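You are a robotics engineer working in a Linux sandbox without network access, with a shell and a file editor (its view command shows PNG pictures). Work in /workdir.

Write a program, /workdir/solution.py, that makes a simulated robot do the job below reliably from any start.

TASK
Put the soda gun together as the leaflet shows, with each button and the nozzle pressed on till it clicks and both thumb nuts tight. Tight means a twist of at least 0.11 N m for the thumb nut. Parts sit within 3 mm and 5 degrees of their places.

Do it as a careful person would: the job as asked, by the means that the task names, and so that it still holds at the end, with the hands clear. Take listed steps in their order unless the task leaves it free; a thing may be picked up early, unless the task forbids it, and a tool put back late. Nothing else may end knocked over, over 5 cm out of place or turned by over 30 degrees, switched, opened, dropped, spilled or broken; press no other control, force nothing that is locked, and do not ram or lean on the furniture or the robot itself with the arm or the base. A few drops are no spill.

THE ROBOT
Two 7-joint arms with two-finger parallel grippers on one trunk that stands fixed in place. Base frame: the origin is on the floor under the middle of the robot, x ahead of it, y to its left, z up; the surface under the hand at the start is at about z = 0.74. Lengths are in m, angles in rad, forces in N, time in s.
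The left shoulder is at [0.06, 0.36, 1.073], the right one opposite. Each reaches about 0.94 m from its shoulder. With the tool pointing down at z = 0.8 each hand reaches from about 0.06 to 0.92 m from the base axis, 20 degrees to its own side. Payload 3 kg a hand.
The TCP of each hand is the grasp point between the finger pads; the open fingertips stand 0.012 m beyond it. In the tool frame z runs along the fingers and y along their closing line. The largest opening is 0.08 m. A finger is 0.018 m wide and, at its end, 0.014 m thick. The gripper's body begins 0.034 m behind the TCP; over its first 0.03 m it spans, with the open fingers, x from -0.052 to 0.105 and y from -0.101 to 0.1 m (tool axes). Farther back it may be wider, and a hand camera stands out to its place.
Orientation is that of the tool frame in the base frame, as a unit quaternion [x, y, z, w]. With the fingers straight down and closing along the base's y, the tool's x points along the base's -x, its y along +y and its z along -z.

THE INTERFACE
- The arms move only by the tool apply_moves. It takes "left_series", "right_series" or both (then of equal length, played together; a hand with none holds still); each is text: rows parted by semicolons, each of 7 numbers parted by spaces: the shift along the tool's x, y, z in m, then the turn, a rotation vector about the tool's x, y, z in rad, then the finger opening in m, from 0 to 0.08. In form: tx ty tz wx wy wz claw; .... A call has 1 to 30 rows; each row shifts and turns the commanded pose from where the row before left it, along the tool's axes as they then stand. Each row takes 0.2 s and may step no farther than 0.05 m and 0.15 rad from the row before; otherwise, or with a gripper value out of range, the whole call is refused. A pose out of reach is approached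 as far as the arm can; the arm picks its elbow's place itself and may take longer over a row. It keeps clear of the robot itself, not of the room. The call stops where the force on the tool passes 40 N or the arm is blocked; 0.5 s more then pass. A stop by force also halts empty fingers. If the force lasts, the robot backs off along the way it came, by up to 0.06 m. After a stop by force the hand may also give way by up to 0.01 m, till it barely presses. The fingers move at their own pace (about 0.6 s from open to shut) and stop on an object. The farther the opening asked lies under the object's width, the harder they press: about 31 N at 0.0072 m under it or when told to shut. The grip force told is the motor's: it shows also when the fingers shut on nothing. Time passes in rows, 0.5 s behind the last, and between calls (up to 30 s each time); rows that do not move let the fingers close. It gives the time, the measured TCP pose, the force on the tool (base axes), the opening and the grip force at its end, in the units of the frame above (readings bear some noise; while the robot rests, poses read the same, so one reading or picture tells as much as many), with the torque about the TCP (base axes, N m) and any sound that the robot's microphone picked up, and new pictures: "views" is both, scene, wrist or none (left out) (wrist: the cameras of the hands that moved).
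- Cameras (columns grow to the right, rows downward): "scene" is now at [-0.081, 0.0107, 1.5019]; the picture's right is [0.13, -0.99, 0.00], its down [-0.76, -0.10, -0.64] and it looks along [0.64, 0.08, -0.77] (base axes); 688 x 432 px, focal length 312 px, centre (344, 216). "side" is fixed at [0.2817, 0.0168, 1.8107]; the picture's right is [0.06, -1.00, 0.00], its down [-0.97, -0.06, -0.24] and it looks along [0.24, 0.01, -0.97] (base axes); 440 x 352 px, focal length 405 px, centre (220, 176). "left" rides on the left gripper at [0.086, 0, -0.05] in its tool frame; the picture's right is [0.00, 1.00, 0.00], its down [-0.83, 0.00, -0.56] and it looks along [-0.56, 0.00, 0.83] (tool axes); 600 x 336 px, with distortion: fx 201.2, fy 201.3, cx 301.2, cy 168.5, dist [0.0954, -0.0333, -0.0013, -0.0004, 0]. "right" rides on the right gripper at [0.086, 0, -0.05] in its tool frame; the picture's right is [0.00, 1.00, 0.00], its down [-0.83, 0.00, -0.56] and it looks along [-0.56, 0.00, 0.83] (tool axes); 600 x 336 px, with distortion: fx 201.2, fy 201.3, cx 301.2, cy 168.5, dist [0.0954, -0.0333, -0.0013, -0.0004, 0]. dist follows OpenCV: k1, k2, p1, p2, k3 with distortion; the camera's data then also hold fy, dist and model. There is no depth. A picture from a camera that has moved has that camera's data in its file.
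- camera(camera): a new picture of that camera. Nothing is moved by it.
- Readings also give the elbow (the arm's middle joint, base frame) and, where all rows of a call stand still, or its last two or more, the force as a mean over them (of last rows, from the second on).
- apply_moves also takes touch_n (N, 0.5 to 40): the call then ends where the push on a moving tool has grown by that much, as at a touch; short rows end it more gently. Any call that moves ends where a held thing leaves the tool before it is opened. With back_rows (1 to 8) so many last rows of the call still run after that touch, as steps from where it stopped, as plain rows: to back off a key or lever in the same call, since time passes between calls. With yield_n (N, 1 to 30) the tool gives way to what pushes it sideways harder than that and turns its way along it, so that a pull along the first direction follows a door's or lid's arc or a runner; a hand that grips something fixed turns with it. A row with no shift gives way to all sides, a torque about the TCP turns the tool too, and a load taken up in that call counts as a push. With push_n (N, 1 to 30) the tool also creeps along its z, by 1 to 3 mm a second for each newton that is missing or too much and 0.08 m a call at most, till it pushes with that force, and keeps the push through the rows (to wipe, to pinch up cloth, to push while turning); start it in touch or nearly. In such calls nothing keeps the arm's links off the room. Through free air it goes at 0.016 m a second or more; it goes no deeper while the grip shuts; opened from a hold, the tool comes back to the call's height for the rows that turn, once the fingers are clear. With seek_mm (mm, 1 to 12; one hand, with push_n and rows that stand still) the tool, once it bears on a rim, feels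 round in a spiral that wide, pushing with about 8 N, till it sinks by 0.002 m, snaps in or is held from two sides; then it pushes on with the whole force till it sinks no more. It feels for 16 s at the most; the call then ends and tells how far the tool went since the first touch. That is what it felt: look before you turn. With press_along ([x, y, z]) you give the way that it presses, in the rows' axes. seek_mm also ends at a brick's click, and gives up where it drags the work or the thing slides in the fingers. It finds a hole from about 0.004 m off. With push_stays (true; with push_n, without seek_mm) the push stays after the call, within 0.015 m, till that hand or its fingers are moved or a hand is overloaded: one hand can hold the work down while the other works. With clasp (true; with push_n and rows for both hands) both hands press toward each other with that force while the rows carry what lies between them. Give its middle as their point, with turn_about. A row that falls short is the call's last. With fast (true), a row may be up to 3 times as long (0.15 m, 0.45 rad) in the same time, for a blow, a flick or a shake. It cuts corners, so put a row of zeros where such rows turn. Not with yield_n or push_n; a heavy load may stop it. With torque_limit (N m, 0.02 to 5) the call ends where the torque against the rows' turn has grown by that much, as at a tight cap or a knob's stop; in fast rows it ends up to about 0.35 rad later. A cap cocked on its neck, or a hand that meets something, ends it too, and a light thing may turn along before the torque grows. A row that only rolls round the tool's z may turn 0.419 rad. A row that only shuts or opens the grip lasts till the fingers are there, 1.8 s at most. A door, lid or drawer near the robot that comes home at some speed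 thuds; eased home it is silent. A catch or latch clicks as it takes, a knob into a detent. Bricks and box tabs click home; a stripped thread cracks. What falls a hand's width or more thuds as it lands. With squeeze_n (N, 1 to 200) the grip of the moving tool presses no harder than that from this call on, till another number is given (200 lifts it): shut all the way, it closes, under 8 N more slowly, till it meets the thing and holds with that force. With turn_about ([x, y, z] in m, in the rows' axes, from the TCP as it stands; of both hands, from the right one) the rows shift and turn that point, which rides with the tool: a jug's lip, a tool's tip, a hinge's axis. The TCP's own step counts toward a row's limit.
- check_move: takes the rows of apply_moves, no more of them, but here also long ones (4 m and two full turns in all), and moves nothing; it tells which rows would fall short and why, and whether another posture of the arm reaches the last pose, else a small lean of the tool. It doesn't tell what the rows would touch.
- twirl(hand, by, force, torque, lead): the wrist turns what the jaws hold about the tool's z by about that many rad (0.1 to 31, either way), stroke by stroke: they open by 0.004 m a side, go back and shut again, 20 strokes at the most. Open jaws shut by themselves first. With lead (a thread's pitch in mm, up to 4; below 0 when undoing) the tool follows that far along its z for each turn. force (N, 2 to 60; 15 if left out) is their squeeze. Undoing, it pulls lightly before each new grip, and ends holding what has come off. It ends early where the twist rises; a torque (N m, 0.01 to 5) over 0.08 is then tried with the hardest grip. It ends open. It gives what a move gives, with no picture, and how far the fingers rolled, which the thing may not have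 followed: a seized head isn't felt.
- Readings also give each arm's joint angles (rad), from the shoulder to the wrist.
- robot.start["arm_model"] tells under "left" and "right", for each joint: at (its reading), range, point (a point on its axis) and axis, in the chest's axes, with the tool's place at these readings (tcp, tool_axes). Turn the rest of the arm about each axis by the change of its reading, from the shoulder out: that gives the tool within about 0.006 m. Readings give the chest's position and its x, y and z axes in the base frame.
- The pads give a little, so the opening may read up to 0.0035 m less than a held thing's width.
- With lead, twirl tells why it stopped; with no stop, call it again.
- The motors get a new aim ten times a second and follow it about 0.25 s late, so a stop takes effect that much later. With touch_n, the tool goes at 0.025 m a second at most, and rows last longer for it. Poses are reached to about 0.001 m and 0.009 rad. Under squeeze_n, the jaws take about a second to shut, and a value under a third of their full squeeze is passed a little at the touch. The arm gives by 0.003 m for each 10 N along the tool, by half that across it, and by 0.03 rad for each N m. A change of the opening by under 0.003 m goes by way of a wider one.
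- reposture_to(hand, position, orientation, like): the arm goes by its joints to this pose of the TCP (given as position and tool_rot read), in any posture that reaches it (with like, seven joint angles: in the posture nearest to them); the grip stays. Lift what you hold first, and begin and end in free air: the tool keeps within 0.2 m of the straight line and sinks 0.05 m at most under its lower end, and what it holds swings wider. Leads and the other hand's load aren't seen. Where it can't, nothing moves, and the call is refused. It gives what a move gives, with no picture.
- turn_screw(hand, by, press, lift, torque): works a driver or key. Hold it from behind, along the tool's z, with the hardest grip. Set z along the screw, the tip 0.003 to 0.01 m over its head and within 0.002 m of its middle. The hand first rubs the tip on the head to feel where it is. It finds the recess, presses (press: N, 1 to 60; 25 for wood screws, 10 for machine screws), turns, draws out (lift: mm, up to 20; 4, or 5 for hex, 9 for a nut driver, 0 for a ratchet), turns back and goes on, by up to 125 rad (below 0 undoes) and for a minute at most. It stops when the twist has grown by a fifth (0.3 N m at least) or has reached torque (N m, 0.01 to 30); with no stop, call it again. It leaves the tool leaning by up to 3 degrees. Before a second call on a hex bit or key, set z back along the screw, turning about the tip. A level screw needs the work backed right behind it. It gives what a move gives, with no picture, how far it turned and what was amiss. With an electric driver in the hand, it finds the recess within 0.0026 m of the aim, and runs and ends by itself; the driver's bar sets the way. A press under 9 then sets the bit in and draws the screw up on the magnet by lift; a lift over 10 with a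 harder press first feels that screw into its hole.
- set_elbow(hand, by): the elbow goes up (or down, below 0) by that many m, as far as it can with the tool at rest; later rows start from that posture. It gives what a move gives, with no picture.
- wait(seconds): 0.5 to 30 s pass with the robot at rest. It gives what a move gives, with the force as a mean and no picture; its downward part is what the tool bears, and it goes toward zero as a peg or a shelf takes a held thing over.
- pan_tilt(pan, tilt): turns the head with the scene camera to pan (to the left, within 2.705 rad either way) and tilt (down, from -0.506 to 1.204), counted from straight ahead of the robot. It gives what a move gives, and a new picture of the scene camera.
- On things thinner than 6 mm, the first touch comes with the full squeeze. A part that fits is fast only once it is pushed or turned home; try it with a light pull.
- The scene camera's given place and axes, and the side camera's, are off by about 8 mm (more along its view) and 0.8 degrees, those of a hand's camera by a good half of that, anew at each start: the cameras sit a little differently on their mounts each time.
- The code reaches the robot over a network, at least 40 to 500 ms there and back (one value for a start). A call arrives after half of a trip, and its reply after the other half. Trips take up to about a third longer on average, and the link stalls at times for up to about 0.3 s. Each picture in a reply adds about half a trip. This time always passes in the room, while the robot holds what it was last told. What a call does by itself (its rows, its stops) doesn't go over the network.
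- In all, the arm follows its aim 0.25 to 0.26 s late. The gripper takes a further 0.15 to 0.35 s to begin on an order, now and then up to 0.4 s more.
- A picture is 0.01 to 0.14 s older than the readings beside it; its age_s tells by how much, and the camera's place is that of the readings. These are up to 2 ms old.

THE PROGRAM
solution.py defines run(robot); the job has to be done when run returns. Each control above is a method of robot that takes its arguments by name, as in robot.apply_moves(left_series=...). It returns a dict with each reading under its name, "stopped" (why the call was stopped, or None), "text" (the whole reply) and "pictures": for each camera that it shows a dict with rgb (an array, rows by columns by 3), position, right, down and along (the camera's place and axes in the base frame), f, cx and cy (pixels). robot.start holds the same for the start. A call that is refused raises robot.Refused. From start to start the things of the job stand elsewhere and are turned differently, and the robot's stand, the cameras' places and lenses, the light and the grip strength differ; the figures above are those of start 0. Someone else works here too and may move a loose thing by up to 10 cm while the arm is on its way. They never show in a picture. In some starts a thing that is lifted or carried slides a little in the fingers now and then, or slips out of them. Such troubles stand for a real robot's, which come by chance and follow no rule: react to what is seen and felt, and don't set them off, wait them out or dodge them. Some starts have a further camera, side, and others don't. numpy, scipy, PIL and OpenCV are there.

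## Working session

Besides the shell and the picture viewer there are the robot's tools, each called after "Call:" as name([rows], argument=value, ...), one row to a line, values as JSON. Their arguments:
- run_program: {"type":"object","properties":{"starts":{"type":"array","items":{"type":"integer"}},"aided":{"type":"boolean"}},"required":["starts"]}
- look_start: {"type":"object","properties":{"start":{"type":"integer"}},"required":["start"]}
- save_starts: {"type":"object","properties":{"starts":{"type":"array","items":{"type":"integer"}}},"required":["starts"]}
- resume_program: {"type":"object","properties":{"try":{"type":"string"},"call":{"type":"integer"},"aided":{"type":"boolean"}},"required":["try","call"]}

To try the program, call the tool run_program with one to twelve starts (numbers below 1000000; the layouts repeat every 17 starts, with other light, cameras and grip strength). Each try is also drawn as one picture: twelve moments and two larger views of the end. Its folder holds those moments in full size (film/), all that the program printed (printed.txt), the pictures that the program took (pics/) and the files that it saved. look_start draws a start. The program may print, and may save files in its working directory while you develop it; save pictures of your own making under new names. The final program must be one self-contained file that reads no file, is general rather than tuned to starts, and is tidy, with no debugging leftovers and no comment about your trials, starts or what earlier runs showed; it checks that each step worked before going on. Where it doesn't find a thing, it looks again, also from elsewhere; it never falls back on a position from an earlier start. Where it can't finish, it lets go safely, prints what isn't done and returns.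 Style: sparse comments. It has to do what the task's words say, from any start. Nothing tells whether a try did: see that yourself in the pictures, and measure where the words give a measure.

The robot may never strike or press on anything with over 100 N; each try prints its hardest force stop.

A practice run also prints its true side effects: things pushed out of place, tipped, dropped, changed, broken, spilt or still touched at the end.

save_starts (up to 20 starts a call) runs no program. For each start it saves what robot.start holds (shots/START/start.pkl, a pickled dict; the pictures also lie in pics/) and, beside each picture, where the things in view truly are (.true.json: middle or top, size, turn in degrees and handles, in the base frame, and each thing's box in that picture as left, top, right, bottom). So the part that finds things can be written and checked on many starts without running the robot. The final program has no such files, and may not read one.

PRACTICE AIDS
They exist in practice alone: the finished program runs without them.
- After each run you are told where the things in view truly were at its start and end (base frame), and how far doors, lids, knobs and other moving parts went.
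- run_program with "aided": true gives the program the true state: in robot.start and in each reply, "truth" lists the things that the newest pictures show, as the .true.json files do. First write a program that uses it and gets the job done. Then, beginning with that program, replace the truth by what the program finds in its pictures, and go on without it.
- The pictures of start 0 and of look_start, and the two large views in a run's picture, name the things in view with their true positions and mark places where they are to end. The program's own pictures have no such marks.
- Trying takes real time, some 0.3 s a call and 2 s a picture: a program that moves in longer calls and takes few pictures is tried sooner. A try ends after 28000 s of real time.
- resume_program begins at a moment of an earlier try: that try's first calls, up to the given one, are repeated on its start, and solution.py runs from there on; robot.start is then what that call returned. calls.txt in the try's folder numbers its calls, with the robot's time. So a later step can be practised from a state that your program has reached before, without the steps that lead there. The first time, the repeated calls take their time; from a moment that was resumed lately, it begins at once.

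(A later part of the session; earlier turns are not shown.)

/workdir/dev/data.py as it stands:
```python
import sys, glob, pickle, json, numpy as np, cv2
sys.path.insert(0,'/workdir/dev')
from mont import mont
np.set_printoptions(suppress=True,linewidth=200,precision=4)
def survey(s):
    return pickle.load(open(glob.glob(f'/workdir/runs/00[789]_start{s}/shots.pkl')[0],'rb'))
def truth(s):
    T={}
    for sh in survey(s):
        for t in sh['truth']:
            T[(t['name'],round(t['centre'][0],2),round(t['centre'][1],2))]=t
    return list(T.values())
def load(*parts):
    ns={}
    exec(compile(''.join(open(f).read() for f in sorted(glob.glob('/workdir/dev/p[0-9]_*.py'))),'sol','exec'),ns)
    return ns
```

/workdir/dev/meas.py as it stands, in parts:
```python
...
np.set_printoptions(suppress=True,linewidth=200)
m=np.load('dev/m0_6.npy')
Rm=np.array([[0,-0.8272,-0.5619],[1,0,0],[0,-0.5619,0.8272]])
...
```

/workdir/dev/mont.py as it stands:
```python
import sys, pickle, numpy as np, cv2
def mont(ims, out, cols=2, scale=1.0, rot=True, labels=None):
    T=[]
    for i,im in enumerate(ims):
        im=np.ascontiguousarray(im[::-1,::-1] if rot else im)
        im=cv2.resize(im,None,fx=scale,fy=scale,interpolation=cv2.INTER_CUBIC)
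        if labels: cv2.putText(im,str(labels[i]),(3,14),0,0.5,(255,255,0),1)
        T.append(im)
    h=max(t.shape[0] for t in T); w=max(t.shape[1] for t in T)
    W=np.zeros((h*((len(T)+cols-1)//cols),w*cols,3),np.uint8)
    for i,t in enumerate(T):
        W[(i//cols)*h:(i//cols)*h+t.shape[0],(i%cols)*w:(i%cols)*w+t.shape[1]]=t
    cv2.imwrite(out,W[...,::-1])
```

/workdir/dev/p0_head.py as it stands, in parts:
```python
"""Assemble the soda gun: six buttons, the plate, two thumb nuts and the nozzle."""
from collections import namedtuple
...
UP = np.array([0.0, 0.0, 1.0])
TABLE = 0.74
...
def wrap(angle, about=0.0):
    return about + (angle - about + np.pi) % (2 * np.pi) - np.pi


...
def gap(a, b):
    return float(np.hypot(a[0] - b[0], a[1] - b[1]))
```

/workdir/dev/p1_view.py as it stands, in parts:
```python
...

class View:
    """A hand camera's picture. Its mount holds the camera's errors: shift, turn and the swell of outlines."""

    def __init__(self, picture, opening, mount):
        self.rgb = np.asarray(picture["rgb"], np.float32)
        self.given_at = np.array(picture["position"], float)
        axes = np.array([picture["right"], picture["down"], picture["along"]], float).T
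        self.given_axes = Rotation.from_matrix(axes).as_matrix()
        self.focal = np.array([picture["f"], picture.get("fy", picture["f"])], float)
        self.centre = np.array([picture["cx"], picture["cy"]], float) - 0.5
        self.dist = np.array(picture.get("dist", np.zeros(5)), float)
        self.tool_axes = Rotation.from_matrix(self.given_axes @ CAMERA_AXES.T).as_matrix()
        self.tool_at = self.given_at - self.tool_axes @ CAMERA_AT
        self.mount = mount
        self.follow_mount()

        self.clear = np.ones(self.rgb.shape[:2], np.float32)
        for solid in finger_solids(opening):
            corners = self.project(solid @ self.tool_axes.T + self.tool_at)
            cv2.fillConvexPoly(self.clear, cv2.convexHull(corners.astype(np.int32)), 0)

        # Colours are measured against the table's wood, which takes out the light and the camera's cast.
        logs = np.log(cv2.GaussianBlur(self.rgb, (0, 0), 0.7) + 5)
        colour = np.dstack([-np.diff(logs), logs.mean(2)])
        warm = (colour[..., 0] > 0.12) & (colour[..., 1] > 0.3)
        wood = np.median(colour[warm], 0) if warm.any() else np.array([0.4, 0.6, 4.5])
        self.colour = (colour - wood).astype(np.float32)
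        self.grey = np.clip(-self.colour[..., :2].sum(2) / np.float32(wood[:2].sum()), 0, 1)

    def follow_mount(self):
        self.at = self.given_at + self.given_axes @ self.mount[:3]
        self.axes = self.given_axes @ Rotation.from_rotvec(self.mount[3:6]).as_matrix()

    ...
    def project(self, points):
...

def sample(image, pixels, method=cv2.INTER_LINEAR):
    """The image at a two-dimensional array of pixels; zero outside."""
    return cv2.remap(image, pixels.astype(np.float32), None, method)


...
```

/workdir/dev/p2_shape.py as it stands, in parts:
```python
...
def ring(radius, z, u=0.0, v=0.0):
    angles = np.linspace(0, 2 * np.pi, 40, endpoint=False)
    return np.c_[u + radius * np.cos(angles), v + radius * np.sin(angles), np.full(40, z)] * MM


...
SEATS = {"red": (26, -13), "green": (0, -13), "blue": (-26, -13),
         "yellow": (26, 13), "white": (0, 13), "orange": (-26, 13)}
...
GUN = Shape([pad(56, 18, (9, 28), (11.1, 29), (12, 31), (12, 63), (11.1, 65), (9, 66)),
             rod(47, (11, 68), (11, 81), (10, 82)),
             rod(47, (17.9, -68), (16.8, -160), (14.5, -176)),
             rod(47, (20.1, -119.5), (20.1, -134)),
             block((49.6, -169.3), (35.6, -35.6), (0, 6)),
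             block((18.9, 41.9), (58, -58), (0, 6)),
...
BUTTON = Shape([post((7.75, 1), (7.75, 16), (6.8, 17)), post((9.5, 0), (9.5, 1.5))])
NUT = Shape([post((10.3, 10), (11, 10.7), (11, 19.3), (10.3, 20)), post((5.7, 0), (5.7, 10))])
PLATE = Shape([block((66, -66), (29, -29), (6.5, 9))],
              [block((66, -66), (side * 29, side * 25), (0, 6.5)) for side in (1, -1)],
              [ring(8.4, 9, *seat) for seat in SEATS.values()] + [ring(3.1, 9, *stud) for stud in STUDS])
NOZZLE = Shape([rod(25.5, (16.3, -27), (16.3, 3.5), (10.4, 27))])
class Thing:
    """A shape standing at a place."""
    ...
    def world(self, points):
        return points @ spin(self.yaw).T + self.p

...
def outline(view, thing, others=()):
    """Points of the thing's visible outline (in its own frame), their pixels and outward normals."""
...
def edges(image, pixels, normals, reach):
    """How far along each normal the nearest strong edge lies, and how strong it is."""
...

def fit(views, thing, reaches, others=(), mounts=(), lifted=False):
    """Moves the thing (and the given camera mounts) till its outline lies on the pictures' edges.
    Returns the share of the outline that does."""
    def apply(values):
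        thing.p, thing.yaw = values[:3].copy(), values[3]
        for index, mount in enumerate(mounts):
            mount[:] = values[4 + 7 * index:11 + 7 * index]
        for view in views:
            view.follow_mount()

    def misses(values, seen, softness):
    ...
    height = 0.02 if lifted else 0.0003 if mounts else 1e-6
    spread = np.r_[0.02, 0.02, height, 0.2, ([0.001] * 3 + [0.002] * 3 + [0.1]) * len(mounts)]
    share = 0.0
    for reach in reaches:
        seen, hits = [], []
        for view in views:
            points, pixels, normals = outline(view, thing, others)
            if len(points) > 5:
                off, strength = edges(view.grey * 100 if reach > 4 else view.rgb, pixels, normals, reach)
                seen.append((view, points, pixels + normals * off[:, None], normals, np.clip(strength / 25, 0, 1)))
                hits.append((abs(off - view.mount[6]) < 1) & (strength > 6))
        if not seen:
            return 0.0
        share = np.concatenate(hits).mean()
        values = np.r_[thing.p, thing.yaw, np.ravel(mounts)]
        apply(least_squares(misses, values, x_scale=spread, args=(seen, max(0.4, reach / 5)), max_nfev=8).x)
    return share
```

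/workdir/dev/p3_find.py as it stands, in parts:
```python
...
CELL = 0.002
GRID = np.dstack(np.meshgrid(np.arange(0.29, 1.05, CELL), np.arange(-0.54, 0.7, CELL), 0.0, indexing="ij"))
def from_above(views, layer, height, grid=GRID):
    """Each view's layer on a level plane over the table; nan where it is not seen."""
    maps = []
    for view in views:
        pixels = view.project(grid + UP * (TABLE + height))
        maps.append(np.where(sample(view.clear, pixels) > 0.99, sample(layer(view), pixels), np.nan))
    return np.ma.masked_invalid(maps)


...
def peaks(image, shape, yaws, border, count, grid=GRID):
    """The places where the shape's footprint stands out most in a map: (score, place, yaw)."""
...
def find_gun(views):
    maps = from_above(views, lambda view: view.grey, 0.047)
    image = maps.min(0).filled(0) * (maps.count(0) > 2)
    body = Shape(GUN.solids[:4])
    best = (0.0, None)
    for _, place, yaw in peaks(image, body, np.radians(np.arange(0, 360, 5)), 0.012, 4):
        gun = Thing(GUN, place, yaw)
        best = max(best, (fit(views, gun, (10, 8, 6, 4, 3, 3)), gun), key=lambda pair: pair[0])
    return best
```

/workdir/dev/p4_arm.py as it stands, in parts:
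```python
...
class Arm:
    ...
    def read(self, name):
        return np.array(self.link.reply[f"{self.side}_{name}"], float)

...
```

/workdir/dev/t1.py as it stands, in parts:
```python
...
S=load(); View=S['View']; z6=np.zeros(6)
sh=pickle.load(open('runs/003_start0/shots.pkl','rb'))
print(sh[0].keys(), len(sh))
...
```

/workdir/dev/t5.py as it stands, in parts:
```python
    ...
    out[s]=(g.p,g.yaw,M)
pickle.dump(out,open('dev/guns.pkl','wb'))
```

View /workdir/v/a.png

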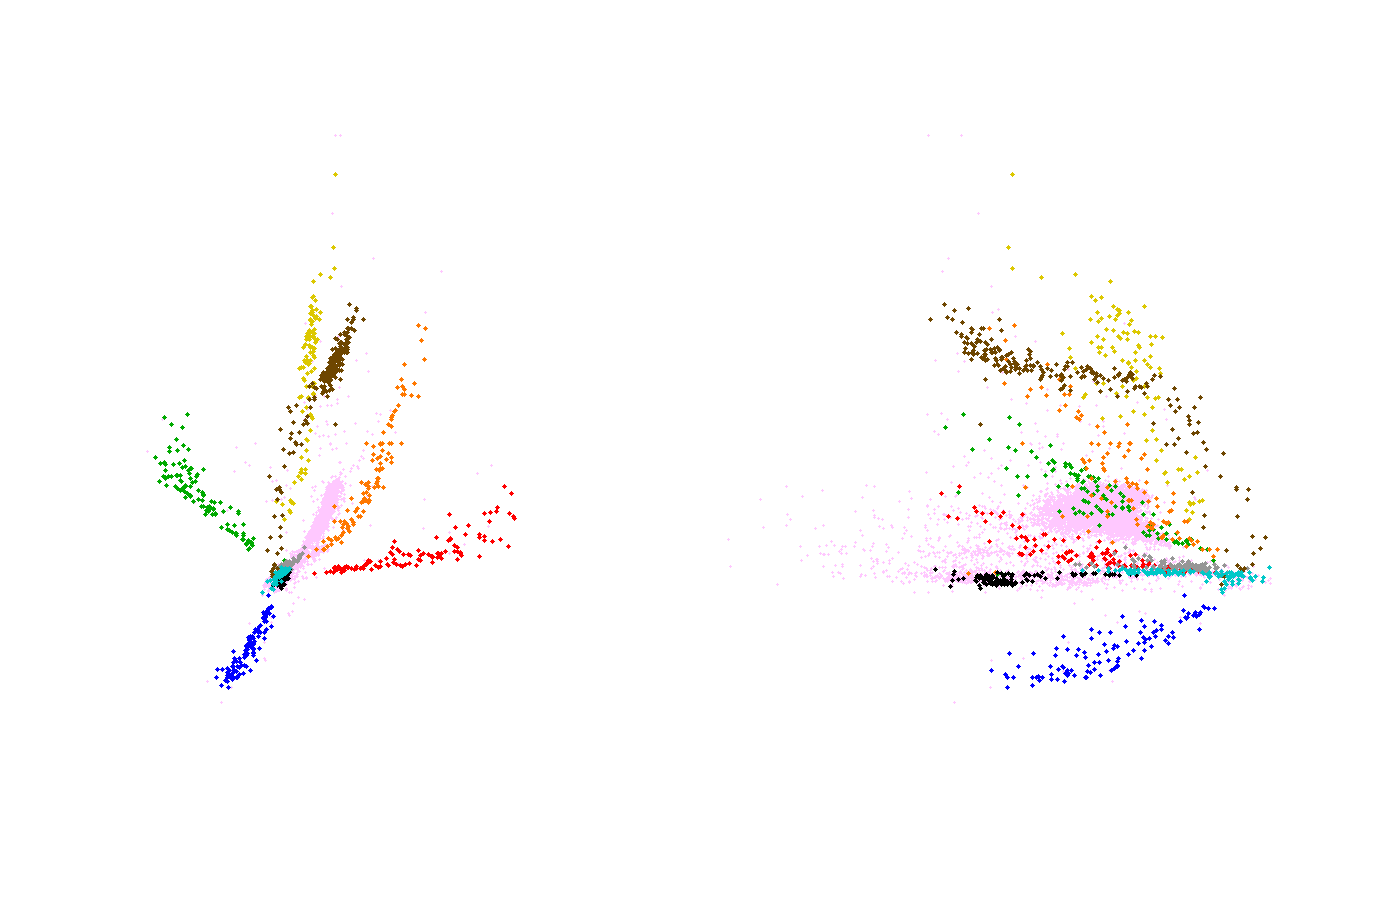

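```bash
cd /workdir && python3 - <<'E'
p='/workdir/dev/p1_view.py'; s=open(p).read()
a=s.index("        logs = np.log("); b=s.index("    def follow_mount")
s=s[:a]+'''        smooth = cv2.GaussianBlur(self.rgb, (0, 0), 0.6) + 3
        hsv = cv2.cvtColor(smooth, cv2.COLOR_RGB2HSV)
        warm = (abs(hsv[..., 0] - 30) < 18) & (hsv[..., 1] > 0.3) & (hsv[..., 2] > 30)
        wood = np.median(smooth[warm] / smooth[warm][:, 1:2], 0) * np.median(smooth[warm][:, 1]) if warm.any() else WOOD * 99
        self.hue, self.saturation, self.light = cv2.split(cv2.cvtColor(np.float32(smooth * WOOD / wood), cv2.COLOR_RGB2HSV))
        self.grey = ramp(self.saturation, 0.45, 0.1)

'''+s[b:]
s=s.replace('''def sample(''','''def ramp(values, zero, one):
    return np.clip((values - zero) / (one - zero), 0, 1)


def sample(''')
s=s.replace('''class View:''','''WOOD = np.array([1.0, 0.76, 0.5])


class View:''')
open(p,'w').write(s)
E
cat > dev/t7.py <<'E'
from data import *
S=load(); globals().update(S)
G=pickle.load(open('dev/guns.pkl','rb'))
D={}
W=[]
def add(v,T,s):
        hsv=np.dstack([v.hue,v.saturation,v.light])
        uv=v.project(GRID[::7,::7]+UP*TABLE)[:35,15:65]; c=sample(hsv,uv,0)[sample(v.clear,uv)>.99]; W.append(c[::5])
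        for t in T:
            n=t['name']
            if not any(k in n for k in('button','nut','nozzle')) or 'rest' in n: continue
            c=np.array(t['centre']); c[2]=.74+(.011 if 'nut' not in n else .016)
            if n=='nozzle': c[2]=.765
            uv=v.project(c+ring(3,0)[::8])[None]
            if sample(v.clear,uv).min()<.99: continue
            D.setdefault(n,[]).append(np.r_[np.median((sample(hsv,uv,0)[0]+[30,0,0])%360-[30,0,0],0),s])
for s in range(17,34):
    p,yaw,M=G[s]; T=truth(s)
    for sh in survey(s): add(View(sh['pic'],.08,M[sh['side']]),T,s)
m=np.r_[np.load('dev/m0_6.npy'),0]
for sh in pickle.load(open('runs/003_start0/shots.pkl','rb'))[1:-2]: add(View(sh['pic'],.08,m),truth(17),0)
im=np.full((700,1400,3),255,np.uint8)
col={'red button':(255,0,0),'green button':(0,170,0),'blue button':(0,0,255),'yellow button':(220,200,0),'orange button':(255,120,0),'white button':(150,150,150),'thumb nut':(110,70,0),'nozzle':(0,0,0),'button plate':(0,200,200)}
def put(c,k,r,f=-1): 
    h=c[0] if c[0]<330 else c[0]-360
    cv2.circle(im,(int(100+(h*8 if h<70 else 560+(h-70)*1.3)),int(680-c[1]*660)),r,k,f); cv2.circle(im,(int(1150+np.log(c[2])*160),int(680-c[1]*660)),r,k,f)
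for c in np.vstack(W)[::3]: put(c,(255,200,255),1)
for n,k in col.items():
    for c in D[n]: put(c,k,2) if c[3] else put(c,k,5,1)
for n in D: print(n,len(D[n]),np.percentile(np.array(D[n])[:,:3],[10,50,90],axis=0).T.round(2).tolist())
cv2.imwrite('v/a.png',im[...,::-1])
E
python3 dev/t7.py
```

```text
button plate 117 [[28.35, 35.74, 186.36], [0.02, 0.06, 0.1], [0.86, 1.22, 1.88]]
red button 121 [[4.59, 5.92, 7.77], [0.32, 0.6, 0.8], [0.83, 1.23, 1.57]]
blue button 114 [[222.9, 225.07, 227.94], [0.23, 0.43, 0.56], [0.68, 1.08, 1.54]]
yellow button 123 [[43.71, 47.04, 49.42], [0.5, 0.75, 0.87], [1.05, 1.46, 1.69]]
white button 122 [[31.56, 38.08, 46.68], [0.06, 0.1, 0.19], [0.92, 1.33, 1.62]]
thumb nut 248 [[36.8, 40.34, 54.33], [0.51, 0.76, 0.83], [0.61, 0.91, 1.85]]
nozzle 115 [[9.71, 38.28, 252.13], [0.02, 0.04, 0.06], [0.33, 0.4, 0.72]]
green button 115 [[107.05, 117.7, 123.78], [0.19, 0.39, 0.54], [0.6, 0.96, 1.37]]
orange button 124 [[20.78, 23.02, 24.95], [0.39, 0.66, 0.84], [1.01, 1.38, 1.74]]
```

View /workdir/v/a.png

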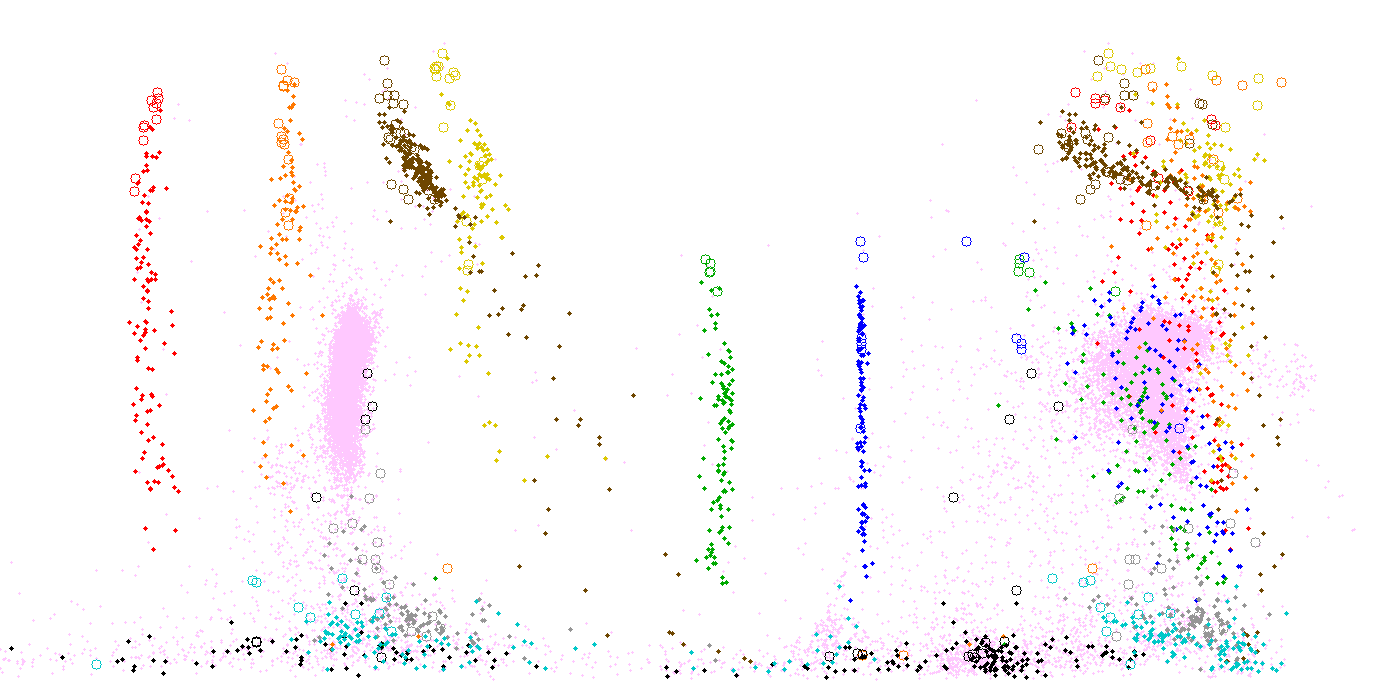

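```bash
cd /workdir && python3 - <<'E'
p='/workdir/dev/p3_find.py'; s=open(p).read()
s+='''

# How a kind of part looks: each range fades in from its first to its second figure and out from its third to its last.
Kind = namedtuple("Kind", "shape height yaws hue saturation light")
ANY = (-999, -998, 998, 999)
KINDS = {
    "red": Kind(BUTTON, 0.01, [0], (-12, -2, 11, 17), (0.15, 0.3, 1, 2), ANY),
    "green": Kind(BUTTON, 0.01, [0], (65, 95, 140, 165), (0.08, 0.2, 1, 2), ANY),
    "blue": Kind(BUTTON, 0.01, [0], (195, 215, 235, 250), (0.14, 0.3, 1, 2), ANY),
    "yellow": Kind(BUTTON, 0.01, [0], (38, 43, 52, 62), (0.25, 0.45, 1, 2), ANY),
    "white": Kind(BUTTON, 0.01, [0], ANY, (-2, -1, 0.18, 0.36), (0.4, 0.7, 8, 9)),
    "orange": Kind(BUTTON, 0.01, [0], (13, 19, 25, 29), (0.3, 0.55, 1, 2), ANY),
    "nut": Kind(NUT, 0.015, [0], (31, 36, 56, 66), (0.4, 0.68, 1, 2), ANY),
    "plate": Kind(PLATE, 0.009, np.radians(np.arange(0, 180, 5)), ANY, (-2, -1, 0.15, 0.33), (0.25, 0.45, 8, 9)),
    "nozzle": Kind(NOZZLE, 0.026, np.radians(np.arange(0, 360, 10)), ANY, (-2, -1, 0.15, 0.4), (-2, -1, 0.7, 1.1)),
}


def likeness(view, kind):
    channels = ((view.hue + 30) % 360 - 30, view.saturation, view.light)
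    ranges = (kind.hue, kind.saturation, kind.light)
    return np.prod([np.interp(c, r, (0, 1, 1, 0)) for c, r in zip(channels, ranges)], 0).astype(np.float32)


def candidates(views, name, others, grid=GRID):
    """Places where such a part may stand, each with a rating from its colour and its outline."""
    kind = KINDS[name]
    maps = from_above(views, lambda view: likeness(view, kind), kind.height, grid)
    image = maps.sum(0).filled(0) / np.maximum(maps.count(0), min(len(views), 3))
    for other in others:
        image[footprint(other, grid) > 0] = 0
    found = []
    for score, place, yaw in peaks(image, kind.shape, kind.yaws, 0.008, 4, grid):
        for start in (yaw, yaw + np.pi) if name == "nozzle" else (yaw,):
            thing = Thing(kind.shape, place, start)
            share = fit(views, thing, (4, 3, 2, 1.5), others)
            found.append((score * share ** 2 * (gap(thing.p, place) < 0.012), thing))
    return sorted(found, key=lambda pair: -pair[0])


def footprint(thing, grid=GRID):
    """The thing's height over the table, cell by cell."""
    heights = np.zeros(grid.shape[:2], np.float32)
    for solid in sorted(thing.shape.solids + thing.shape.hiding, key=lambda solid: solid[:, 2].max()):
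        points = thing.world(solid)
        corners = (points - grid[0, 0])[:, 1::-1] / CELL * 16
        cv2.fillConvexPoly(heights, cv2.convexHull(corners.astype(np.int32)), points[:, 2].max() - TABLE, shift=4)
    return heights
'''
open(p,'w').write(s)
E
cat > dev/t8.py <<'E'
from data import *
import time
S=load(); globals().update(S)
G=pickle.load(open('dev/guns.pkl','rb'))
for s in map(int,sys.argv[1:]):
    t0=time.time()
    p,yaw,M=G[s]; T=truth(s); gun=Thing(GUN,p,yaw)
    Vs=[View(sh['pic'],.08,M[sh['side']]) for sh in survey(s)]
    line=f'{s} '
    for n in KINDS:
        tt=[t for t in T if t['name']=={'nut':'thumb nut','plate':'button plate','nozzle':'nozzle'}.get(n,n+' button')]
        C=candidates(Vs,n,[gun])
        good=[max([(r,gap(th.p,t['centre'])) for r,th in C if gap(th.p,t['centre'])<.008]+[(0,.099)]) for t in tt]
        bad=max([(r,min(T,key=lambda t:gap(th.p,t['centre']))['name'][:8]) for r,th in C if all(gap(th.p,t['centre'])>.012 for t in tt)]+[(0,'')])
        line+=f"{n[:3]} "+' '.join(f'{r*100:.0f}({d*1e3:.0f})' for r,d in good)+f"/{bad[0]*100:.0f}"+(f'[{bad[1]}]' if bad[0]>.12 else '')+'  '
        if n=='nozzle': line+=f" dyaw {np.degrees(wrap(C[0][1].yaw-np.radians([t for t in T if t['name']=='nozzle rest'][0]['yaw']+180))):.0f} {C[1][0]*100:.0f}"
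    print(line,round(time.time()-t0))
E
python3 dev/t8.py 17 18 19 20 21 22 23 24 25 > /tmp/a & python3 dev/t8.py 26 27 28 29 30 31 32 33 > /tmp/b; wait; cat /tmp/a /tmp/b
```

```text
17 red 28(3)/15[red dash]  gre 27(2)/16[purple d]  blu 13(1)/0  yel 30(3)/10  whi 54(2)/7  ora 25(4)/6  nut 35(2) 39(1)/17[yellow d]  pla 66(2)/3  noz 51(2)/10   dyaw -1 25 6
18 red 25(1)/11  gre 18(2)/10  blu 12(1)/0  yel 22(3)/12  whi 37(2)/4  ora 21(1)/6  nut 51(2) 35(3)/13[yellow d]  pla 63(2)/3  noz 50(1)/18[green bu]   dyaw -1 25 6
19 red 26(1)/12  gre 8(2)/16[drying b]  blu 16(1)/0  yel 22(2)/11  whi 32(2)/11  ora 9(0)/3  nut 31(2) 47(1)/17[yellow d]  pla 51(2)/3  noz 42(2)/7   dyaw -2 28 5
20 red 21(3)/10  gre 17(2)/20[red dash]  blu 31(3)/0  yel 29(5)/11  whi 54(4)/5  ora 13(2)/10  nut 39(4) 44(3)/15[yellow d]  pla 61(3)/11  noz 55(3)/19[orange b]   dyaw -0 24 6
21 red 10(6)/11  gre 7(5)/13[green da]  blu 18(4)/0  yel 15(3)/10  whi 67(4)/4  ora 2(4)/6  nut 26(4) 33(4)/10  pla 53(4)/3  noz 56(4)/16[thumb nu]   dyaw -2 22 6
22 red 16(4)/19[red dash]  gre 24(3)/13[purple d]  blu 23(2)/0  yel 12(2)/14[dust cap]  whi 60(2)/8  ora 2(1)/4  nut 62(2) 46(2)/16[yellow d]  pla 57(1)/8  noz 40(2)/7   dyaw -1 24 6
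23 red 12(1)/9  gre 33(2)/7  blu 19(1)/0  yel 30(2)/21[thumb nu]  whi 34(2)/14[button p]  ora 2(2)/5  nut 34(1) 36(2)/15[yellow d]  pla 66(2)/8  noz 55(1)/10   dyaw 1 25 6
24 red 27(0)/9  gre 8(2)/13[green da]  blu 20(2)/0  yel 30(3)/16[green da]  whi 65(2)/8  ora 4(2)/6  nut 31(2) 40(3)/15[yellow d]  pla 57(2)/11  noz 56(2)/12   dyaw -1 25 6
25 red 32(4)/12  gre 43(3)/14[green da]  blu 13(2)/0  yel 33(3)/12[thumb nu]  whi 57(4)/6  ora 13(2)/7  nut 46(4) 36(3)/17[yellow d]  pla 63(4)/4  noz 58(4)/8   dyaw 0 24 6
26 red 9(3)/10  gre 14(5)/20[dust cap]  blu 18(3)/0  yel 28(5)/9  whi 62(5)/7  ora 4(5)/3  nut 47(4) 27(5)/10  pla 46(4)/2  noz 56(4)/19[blue but]   dyaw -1 23 6
27 red 12(1)/13[dust cap]  gre 25(1)/11  blu 19(2)/8  yel 24(3)/8  whi 39(3)/10  ora 15(1)/11  nut 38(1) 32(2)/12[yellow d]  pla 61(1)/2  noz 42(1)/7   dyaw 1 21 6
28 red 17(3)/11  gre 14(2)/17[drying b]  blu 13(3)/0  yel 14(1)/11  whi 47(2)/6  ora 12(3)/8  nut 59(2) 28(2)/20[yellow d]  pla 57(2)/2  noz 47(2)/15[thumb nu]   dyaw 1 21 6
29 red 8(3)/9  gre 31(4)/13[green da]  blu 10(4)/0  yel 24(4)/6  whi 62(5)/11  ora 6(5)/5  nut 62(5) 49(4)/12[yellow d]  pla 59(4)/10  noz 44(5)/7   dyaw -1 21 6
30 red 31(1)/11  gre 23(3)/11  blu 30(2)/0  yel 29(3)/29[thumb nu]  whi 67(1)/9  ora 17(3)/3  nut 43(2) 48(1)/12[yellow d]  pla 58(1)/3  noz 60(1)/13[dust cap]   dyaw -1 30 6
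31 red 10(4)/13[red dash]  gre 14(4)/16[purple d]  blu 14(1)/0  yel 18(1)/9  whi 62(2)/5  ora 28(3)/8  nut 35(1) 38(2)/13[yellow d]  pla 56(2)/7  noz 62(3)/8   dyaw -1 27 6
32 red 24(4)/11  gre 25(4)/11  blu 37(2)/0  yel 24(3)/9  whi 40(2)/6  ora 27(2)/7  nut 50(2) 45(2)/12  pla 67(2)/11  noz 58(2)/16[leaflet]   dyaw -0 25 6
33 red 28(2)/10  gre 38(3)/11  blu 17(1)/0  yel 23(2)/8  whi 30(4)/7  ora 6(1)/6  nut 30(2) 39(2)/9  pla 64(2)/12  noz 55(2)/10   dyaw -1 23 6
```

```bash
cd /workdir && python3 - <<'E'
p='/workdir/dev/p2_shape.py'; s=open(p).read()
s=s.replace('''def fit(views, thing, reaches, others=(), mounts=(), lifted=False):
    """Moves the thing (and the given camera mounts) till its outline lies on the pictures' edges.
    Returns the share of the outline that does."""''','''def fit(views, thing, layer, reaches, others=(), mounts=(), lifted=False):
    """Moves the thing (and the given camera mounts) till its outline lies on the pictures' edges,
    first those of the named layer, then the fine ones. Returns the share of the outline that does."""''')
s=s.replace("view.grey * 100 if reach > 4 else view.rgb","view.layer(layer) * 100 if reach > 2.5 else view.rgb")
s+='''

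def contrast(views, thing, layer, others=()):
    """View by view, how much stronger the layer is just inside the thing's outline than just outside."""
    results = []
    for view in views:
        _, pixels, normals = outline(view, thing, others)
        if len(pixels) > 8:
            across = sample(view.layer(layer), pixels[:, None] + normals[:, None] * [[-3], [-1.5], [1.5], [3]])
            results.append(across[:, :2].mean() - across[:, 2:].mean())
    return results
'''
open(p,'w').write(s)
p='/workdir/dev/p1_view.py'; s=open(p).read()
s=s.replace('''        self.hue, self.saturation, self.light = cv2.split(cv2.cvtColor(np.float32(smooth * WOOD / wood), cv2.COLOR_RGB2HSV))
        self.grey = ramp(self.saturation, 0.45, 0.1)
''','''        hue, saturation, light = cv2.split(cv2.cvtColor(np.float32(smooth * WOOD / wood), cv2.COLOR_RGB2HSV))
        self.channels, self.layers = ((hue + 30) % 360 - 30, saturation, light), {}

    def layer(self, name):
        """How well each pixel matches the named colour, from 0 to 1."""
        if name not in self.layers:
            matches = [np.interp(c, span, (0, 1, 1, 0)) for c, span in zip(self.channels, COLOURS[name])]
            self.layers[name] = np.prod(matches, 0).astype(np.float32)
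        return self.layers[name]
''')
s=s.replace('''def ramp(values, zero, one):
    return np.clip((values - zero) / (one - zero), 0, 1)


''','')
s=s.replace('''WOOD = np.array([1.0, 0.76, 0.5])
''','''WOOD = np.array([1.0, 0.76, 0.5])
ANY = (-999, -998, 998, 999)

# Hue, saturation and brightness against the wood. A span fades in over its first two figures and out over its last two.
COLOURS = {
    "red": ((-12, -2, 11, 17), (0.15, 0.3, 1, 2), ANY),
    "green": ((65, 95, 140, 165), (0.08, 0.2, 1, 2), ANY),
    "blue": ((195, 215, 235, 250), (0.1, 0.25, 1, 2), ANY),
    "yellow": ((38, 43, 52, 62), (0.25, 0.45, 1, 2), ANY),
    "white": (ANY, (-2, -1, 0.18, 0.36), (0.4, 0.7, 8, 9)),
    "orange": ((13, 19, 25, 29), (0.3, 0.55, 1, 2), ANY),
    "nut": ((31, 36, 56, 66), (0.4, 0.68, 1, 2), ANY),
    "plate": (ANY, (-2, -1, 0.15, 0.33), (0.25, 0.45, 8, 9)),
    "nozzle": (ANY, (-2, -1, 0.15, 0.4), (-2, -1, 0.7, 1.1)),
    "grey": (ANY, (-2, -1, 0.1, 0.45), ANY),
    "wood": ((21, 27, 35, 41), (0.15, 0.27, 0.66, 0.8), (0.1, 0.2, 8, 9)),
}
''')
open(p,'w').write(s)
p='/workdir/dev/p3_find.py'; s=open(p).read()
s=s.replace("sample(layer(view), pixels)","sample(view.layer(layer), pixels)").replace('lambda view: view.grey','"grey"').replace("fit(views, gun, (10","fit(views, gun, \"grey\", (10").replace("(10, 8, 6, 4, 3, 3)","(10, 8, 6, 4, 3, 2.5)")
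a=s.index("# How a kind"); b=s.index("def footprint")
s=s[:a]+'''Kind = namedtuple("Kind", "shape height yaws")
KINDS = {**{colour: Kind(BUTTON, 0.01, [0]) for colour in SEATS},
         "nut": Kind(NUT, 0.015, [0]),
         "plate": Kind(PLATE, 0.009, np.radians(np.arange(0, 180, 5))),
         "nozzle": Kind(NOZZLE, 0.026, np.radians(np.arange(0, 360, 10)))}


def candidates(views, name, others, grid=GRID):
    """Places where such a part may stand, each with a rating from its colour and its outline."""
    kind = KINDS[name]
    maps = from_above(views, name, kind.height, grid)
    image = maps.sum(0).filled(0) / np.maximum(maps.count(0), min(len(views), 3))
    for other in others:
        image[footprint(other, grid) > 0] = 0
    found = []
    for score, place, yaw in peaks(image, kind.shape, kind.yaws, 0.008, 4, grid):
        for start in (yaw, yaw + np.pi) if name == "nozzle" else (yaw,):
            thing = Thing(kind.shape, place, start)
            share = fit(views, thing, name, (4, 3, 2, 1.5), others)
            found.append((score, share, contrast(views, thing, name, others), thing))
    return found


'''+s[b:]
open(p,'w').write(s)
E
cat > dev/t8.py <<'E'
from data import *
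import time
S=load(); globals().update(S)
G=pickle.load(open('dev/guns.pkl','rb')); R=[]
for s in map(int,sys.argv[2:]):
    p,yaw,M=G[s]; T=truth(s); gun=Thing(GUN,p,yaw)
    Vs=[View(sh['pic'],.08,M[sh['side']]) for sh in survey(s)]
    for n in KINDS:
        tt=[t for t in T if t['name']=={'nut':'thumb nut','plate':'button plate','nozzle':'nozzle'}.get(n,n+' button')]
        for sc,sh,c,th in candidates(Vs,n,[gun]):
            ok=any(gap(th.p,t['centre'])<.008 for t in tt)
            if n=='nozzle': ok=ok and np.sin(th.yaw)>0
            R.append((s,n,ok,sc,sh,c,min(T,key=lambda t:gap(th.p,t['centre']))['name'],th.p))
pickle.dump(R,open(sys.argv[1],'wb'))
E
python3 dev/t8.py /tmp/a.pkl 17 18 19 20 21 22 23 24 25 & python3 dev/t8.py /tmp/b.pkl 26 27 28 29 30 31 32 33 ; wait
cat > dev/t9.py <<'E'
import pickle,numpy as np
R=pickle.load(open('/tmp/a.pkl','rb'))+pickle.load(open('/tmp/b.pkl','rb'))
for n in dict.fromkeys(r[1] for r in R):
    print(n,sum(r[2] for r in R if r[1]==n),end=': ')
    for nm,f in [('peak',lambda r:r[3]),('share',lambda r:r[4]),('cmean',lambda r:np.mean(r[5] or [0])),('cmed',lambda r:np.median(r[5] or [0])),('csum',lambda r:sum(r[5])/(len(r[5])+1))]:
        g=sorted(f(r) for r in R if r[1]==n and r[2]); b=sorted([(f(r),r[6]) for r in R if r[1]==n and not r[2]] or [(0,'')])
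        print(f'{nm} {g[0]:.2f},{np.median(g):.2f}|{b[-1][0]:.2f} {b[-1][1][:9]}',end='  ')
    print()
E
python3 dev/t9.py
```

```text
red 17: peak 0.39,0.67|0.44 red dashe  share 0.27,0.61|0.80 leaflet  cmean 0.80,0.89|0.73 dust cap  cmed 0.79,0.88|0.73 dust cap  csum 0.57,0.77|0.37 dust cap  
green 17: peak 0.50,0.63|0.41 purple da  share 0.43,0.70|0.78 dust cap  cmean 0.86,0.92|0.66 dust cap  cmed 0.86,0.93|0.66 dust cap  csum 0.58,0.79|0.33 dust cap  
blue 17: peak 0.55,0.60|0.21 leaflet  share 0.43,0.70|0.75 leaflet  cmean 0.72,0.86|0.14 leaflet  cmed 0.72,0.85|0.14 leaflet  csum 0.58,0.73|0.07 leaflet  
yellow 17: peak 0.56,0.64|0.48 thumb nut  share 0.47,0.65|0.72 dust cap  cmean 0.84,0.95|0.51 thumb nut  cmed 0.88,0.96|0.50 thumb nut  csum 0.64,0.80|0.41 thumb nut  
white 17: peak 0.52,0.62|0.45 button pl  share 0.80,0.95|0.63 button pl  cmean 0.82,0.90|0.49 nozzle re  cmed 0.82,0.92|0.50 thumb nut  csum 0.71,0.76|0.39 button pl  
orange 17: peak 0.40,0.55|0.30 yellow da  share 0.25,0.57|0.74 red butto  cmean 0.48,0.71|0.84 leaflet  cmed 0.48,0.71|0.84 leaflet  csum 0.36,0.60|0.42 leaflet  
nut 34: peak 0.44,0.62|0.62 yellow bu  share 0.50,0.81|0.60 yellow da  cmean 0.46,0.65|0.81 yellow bu  cmed 0.53,0.71|0.85 yellow bu  csum 0.40,0.58|0.71 yellow bu  
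plate 17: peak 0.62,0.67|0.37 button pl  share 0.85,0.95|0.59 button pl  cmean 0.58,0.71|0.45 button pl  cmed 0.58,0.75|0.46 button pl  csum 0.52,0.62|0.39 button pl  
nozzle 17: peak 0.56,0.63|0.68 nozzle  share 0.60,0.81|0.67 green but  cmean 0.31,0.41|0.49 orange bu  cmed 0.35,0.43|0.52 nozzle re  csum 0.26,0.36|0.42 nozzle re  
```

```bash
cd /workdir && cat > dev/t10.py <<'E'
from data import *
S=load(); globals().update(S)
G=pickle.load(open('dev/guns.pkl','rb')); ims=[]
for s in (18,20,24,27,30,31):
    p,yaw,M=G[s]; T=truth(s); gun=Thing(GUN,p,yaw)
    Vs=[View(sh['pic'],.08,M[sh['side']]) for sh in survey(s)]
    a=[from_above(Vs,'wood',z).max(0) for z in (0,.03,.06)]
    im=np.dstack([(1-x.filled(.5))*255 for x in a]).astype(np.uint8)
    ims.append(im)
mont(ims,'v/a.png',2,1.1)
print(pickle.load(open('shots/0/start.pkl','rb'))['arm_model']['left'])
E
python3 dev/t10.py
```

```text
{'at': [0.048, -0.14242, 0.06004, 2.1848, 0.0096, 1.09868, 0.1035], 'range': [[-2.86234, 2.86234], [-1.72788, 1.72788], [-2.86234, 2.86234], [0.10472, 3.03687], [-2.86234, 2.86234], [-0.57596, 3.12414], [-3.64774, 2.07694]], 'point': [[0.06, 0.36, 0.0], [0.06, 0.36, 0.0], [0.0152, 0.3622, 0.3128], [0.0964, 0.3533, 0.3245], [0.4738, 0.3134, 0.2234], [0.4738, 0.3134, 0.2234], [0.5614, 0.3044, 0.1164]], 'axis': [[0.0, 0.0, -1.0], [0.048, 0.9988, 0.0], [0.1417, -0.0068, -0.9899], [0.1073, 0.9942, 0.0085], [-0.8859, 0.0917, 0.4546], [0.103, 0.9947, 0.0], [-0.0001, 0.0, 1.0]], 'slides': [False, False, False, False, False, False, False], 'tcp': [0.5614, 0.3044, 0.0164], 'tool_axes': [[-1.0, -0.0004, -0.0001], [-0.0004, 1.0, 0.0], [0.0001, 0.0, -1.0]]}
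```

View /workdir/v/a.png

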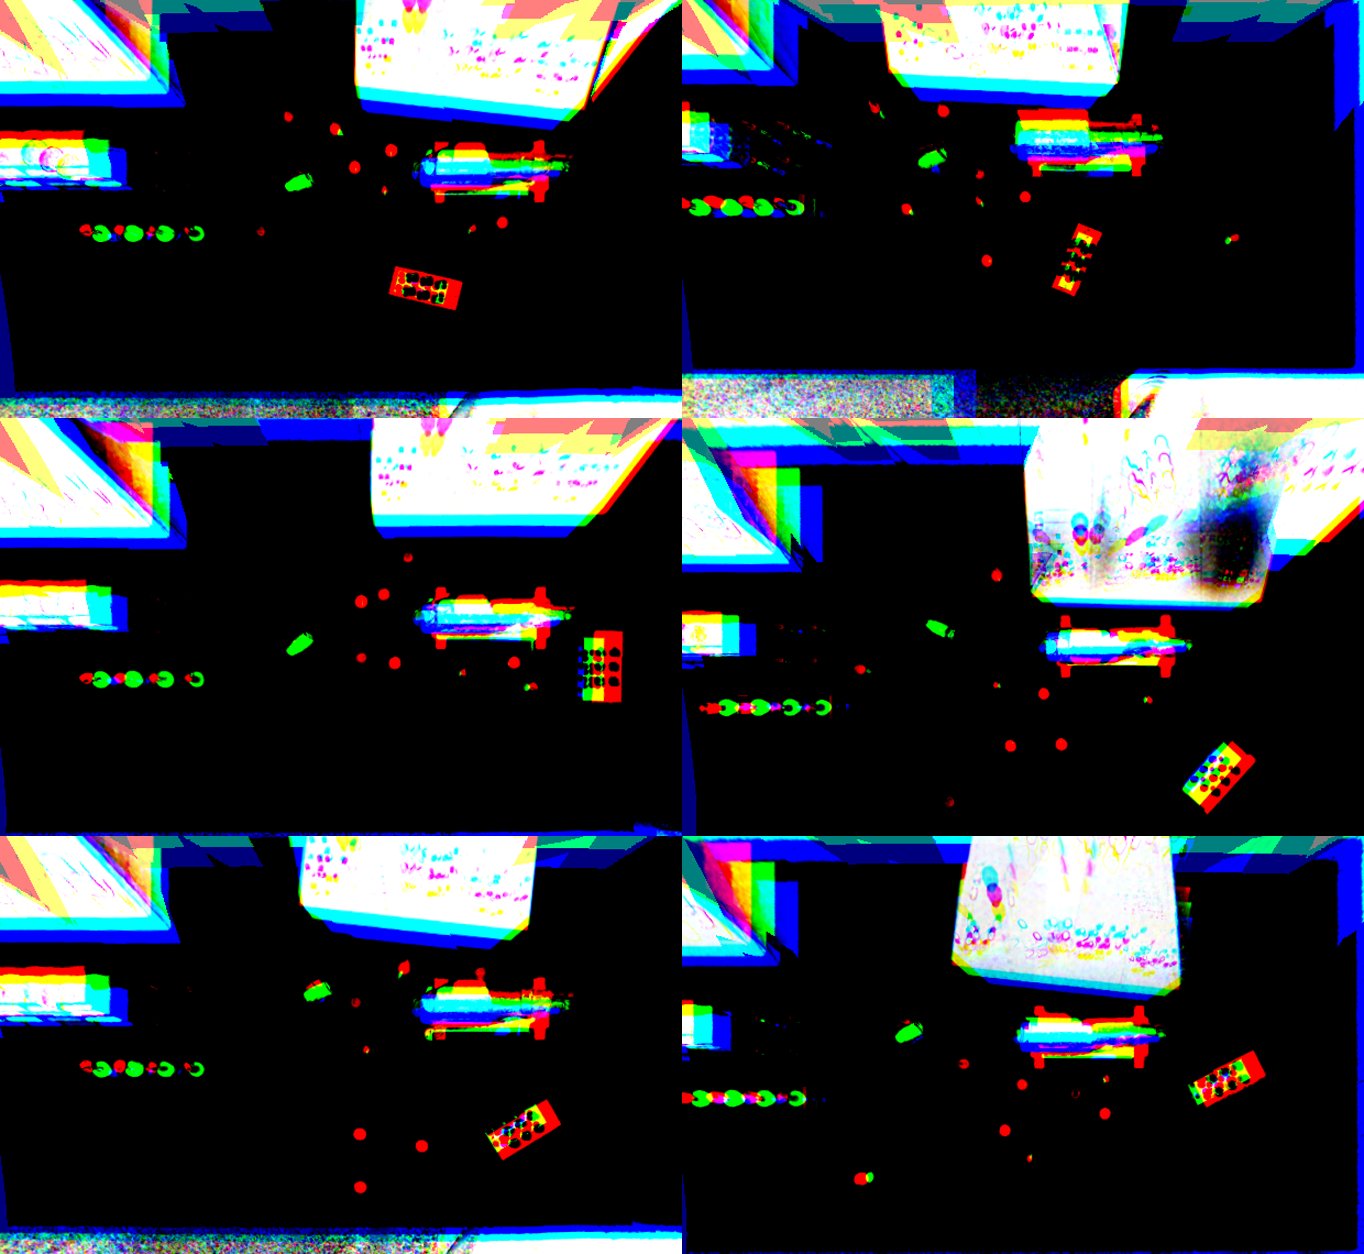

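```bash
cd /workdir && grep -n -i -E "seek|first touch|heard|rolled|twist|stopp|leant|reach" runs/006_start0/printed.txt | cut -c1-420 | head -24; cat runs/006_start0/calls.txt | grep -E "twirl|seek" | cut -c1-200 | head; python3 -c "
import pickle; s=pickle.load(open('shots/0/start.pkl','rb')); print([k for k in s])"
```

```text
6:seek r t141.1 [675.1  21.5 838.5]  F [1.7, -1.9, 8.7] M [-0.06, 0.07, 0.02] w 0.0001 23.6  ['the right tool went since the first touch: [-0.0078, 0.002, 0.0001]']
16:seek r t184.7 [683.1  74.1 838.7]  F [-2.7, -2.3, 6.3] M [0.08, 0.04, -0.01] w 0.0209 31.4  ['the right tool went since the first touch: [0.0, -0.0008, -0.0007]']
18:twirl r t202.1 [684.   74.5 838.2]  F [0.7, 0.4, 0.1] M [0.03, 0.01, 0.01] w 0.0333 0.0 st rose to the torque asked for ['fingers rolled: 1.902', 'strokes: 3']
20:twirl r t272.2 [682.5  74.5 838. ]  F [-0.5, 1.1, 0.0] M [0.0, 0.02, 0.0] w 0.034 0.1  ['fingers rolled: 12.008', 'strokes: 8']
22:twirl r t341.1 [682.8  74.4 837.7]  F [0.2, 0.3, 0.1] M [-0.02, 0.02, -0.01] w 0.0339 0.0  ['fingers rolled: 12.008', 'strokes: 8']
24:twirl r t415.9 [683.8  74.6 838.5]  F [0.6, -0.8, 0.1] M [0.04, -0.02, -0.02] w 0.033 0.0 st rose to the torque asked for ['fingers rolled: 9.844', 'strokes: 9']
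26:twirl r t429.2 [683.6  74.7 838.7]  F [0.3, 0.2, 0.5] M [0.01, 0.0, -0.01] w 0.033 0.0 st rose to the torque asked for ['fingers rolled: 0.035', 'strokes: 2']
29:go r t435.7 [ 584.  -103.9  945.7] [ 84.  196.1 -54.3] F [0.2, 0.1, -0.8] M [0.01, -0.01, -0.01] w 0.033 0.1 ight hand): the arm was blocked (upper arm on something outside); the commanded pose is now the meas ['right hand out of reach, approached as far as the arm can: row 12 (row 12: joint 7 at its end (1 is at the shoulder); short by 0.009 m and 0.07 rad)', 'the right upper arm leant on something, up to 70 N', 
36:seek l t466.1 [682.7 118.  791.3]  F [-0.3, 2.1, 1.6] M [-0.65, -0.43, -0.19] w 0.0303 31.0 ft hand): it sank and bears again, or is held from two sides; the commanded pose is now the measured ['the left tool went since the first touch: [-0.0009, -0.0062, 0.0008]', 'hardest press of base, trunk or arm so far: 57 N']
114 202.1 s twirl
116 272.2 s twirl
118 341.1 s twirl
120 415.9 s twirl
122 429.2 s twirl
['stopped', 'text', 'time', 'left_position', 'left_tool_rot', 'left_force', 'left_moment', 'left_gripper_width', 'left_gripper_force', 'left_joint angles', 'left_elbow', 'right_position', 'right_tool_rot', 'right_force', 'right_moment', 'right_gripper_width', 'right_gripper_force', 'right_joint angles', 'right_elbow', 'chest position', 'chest axes', 'head pan, tilt', 'pictures', 'arm_model']
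```

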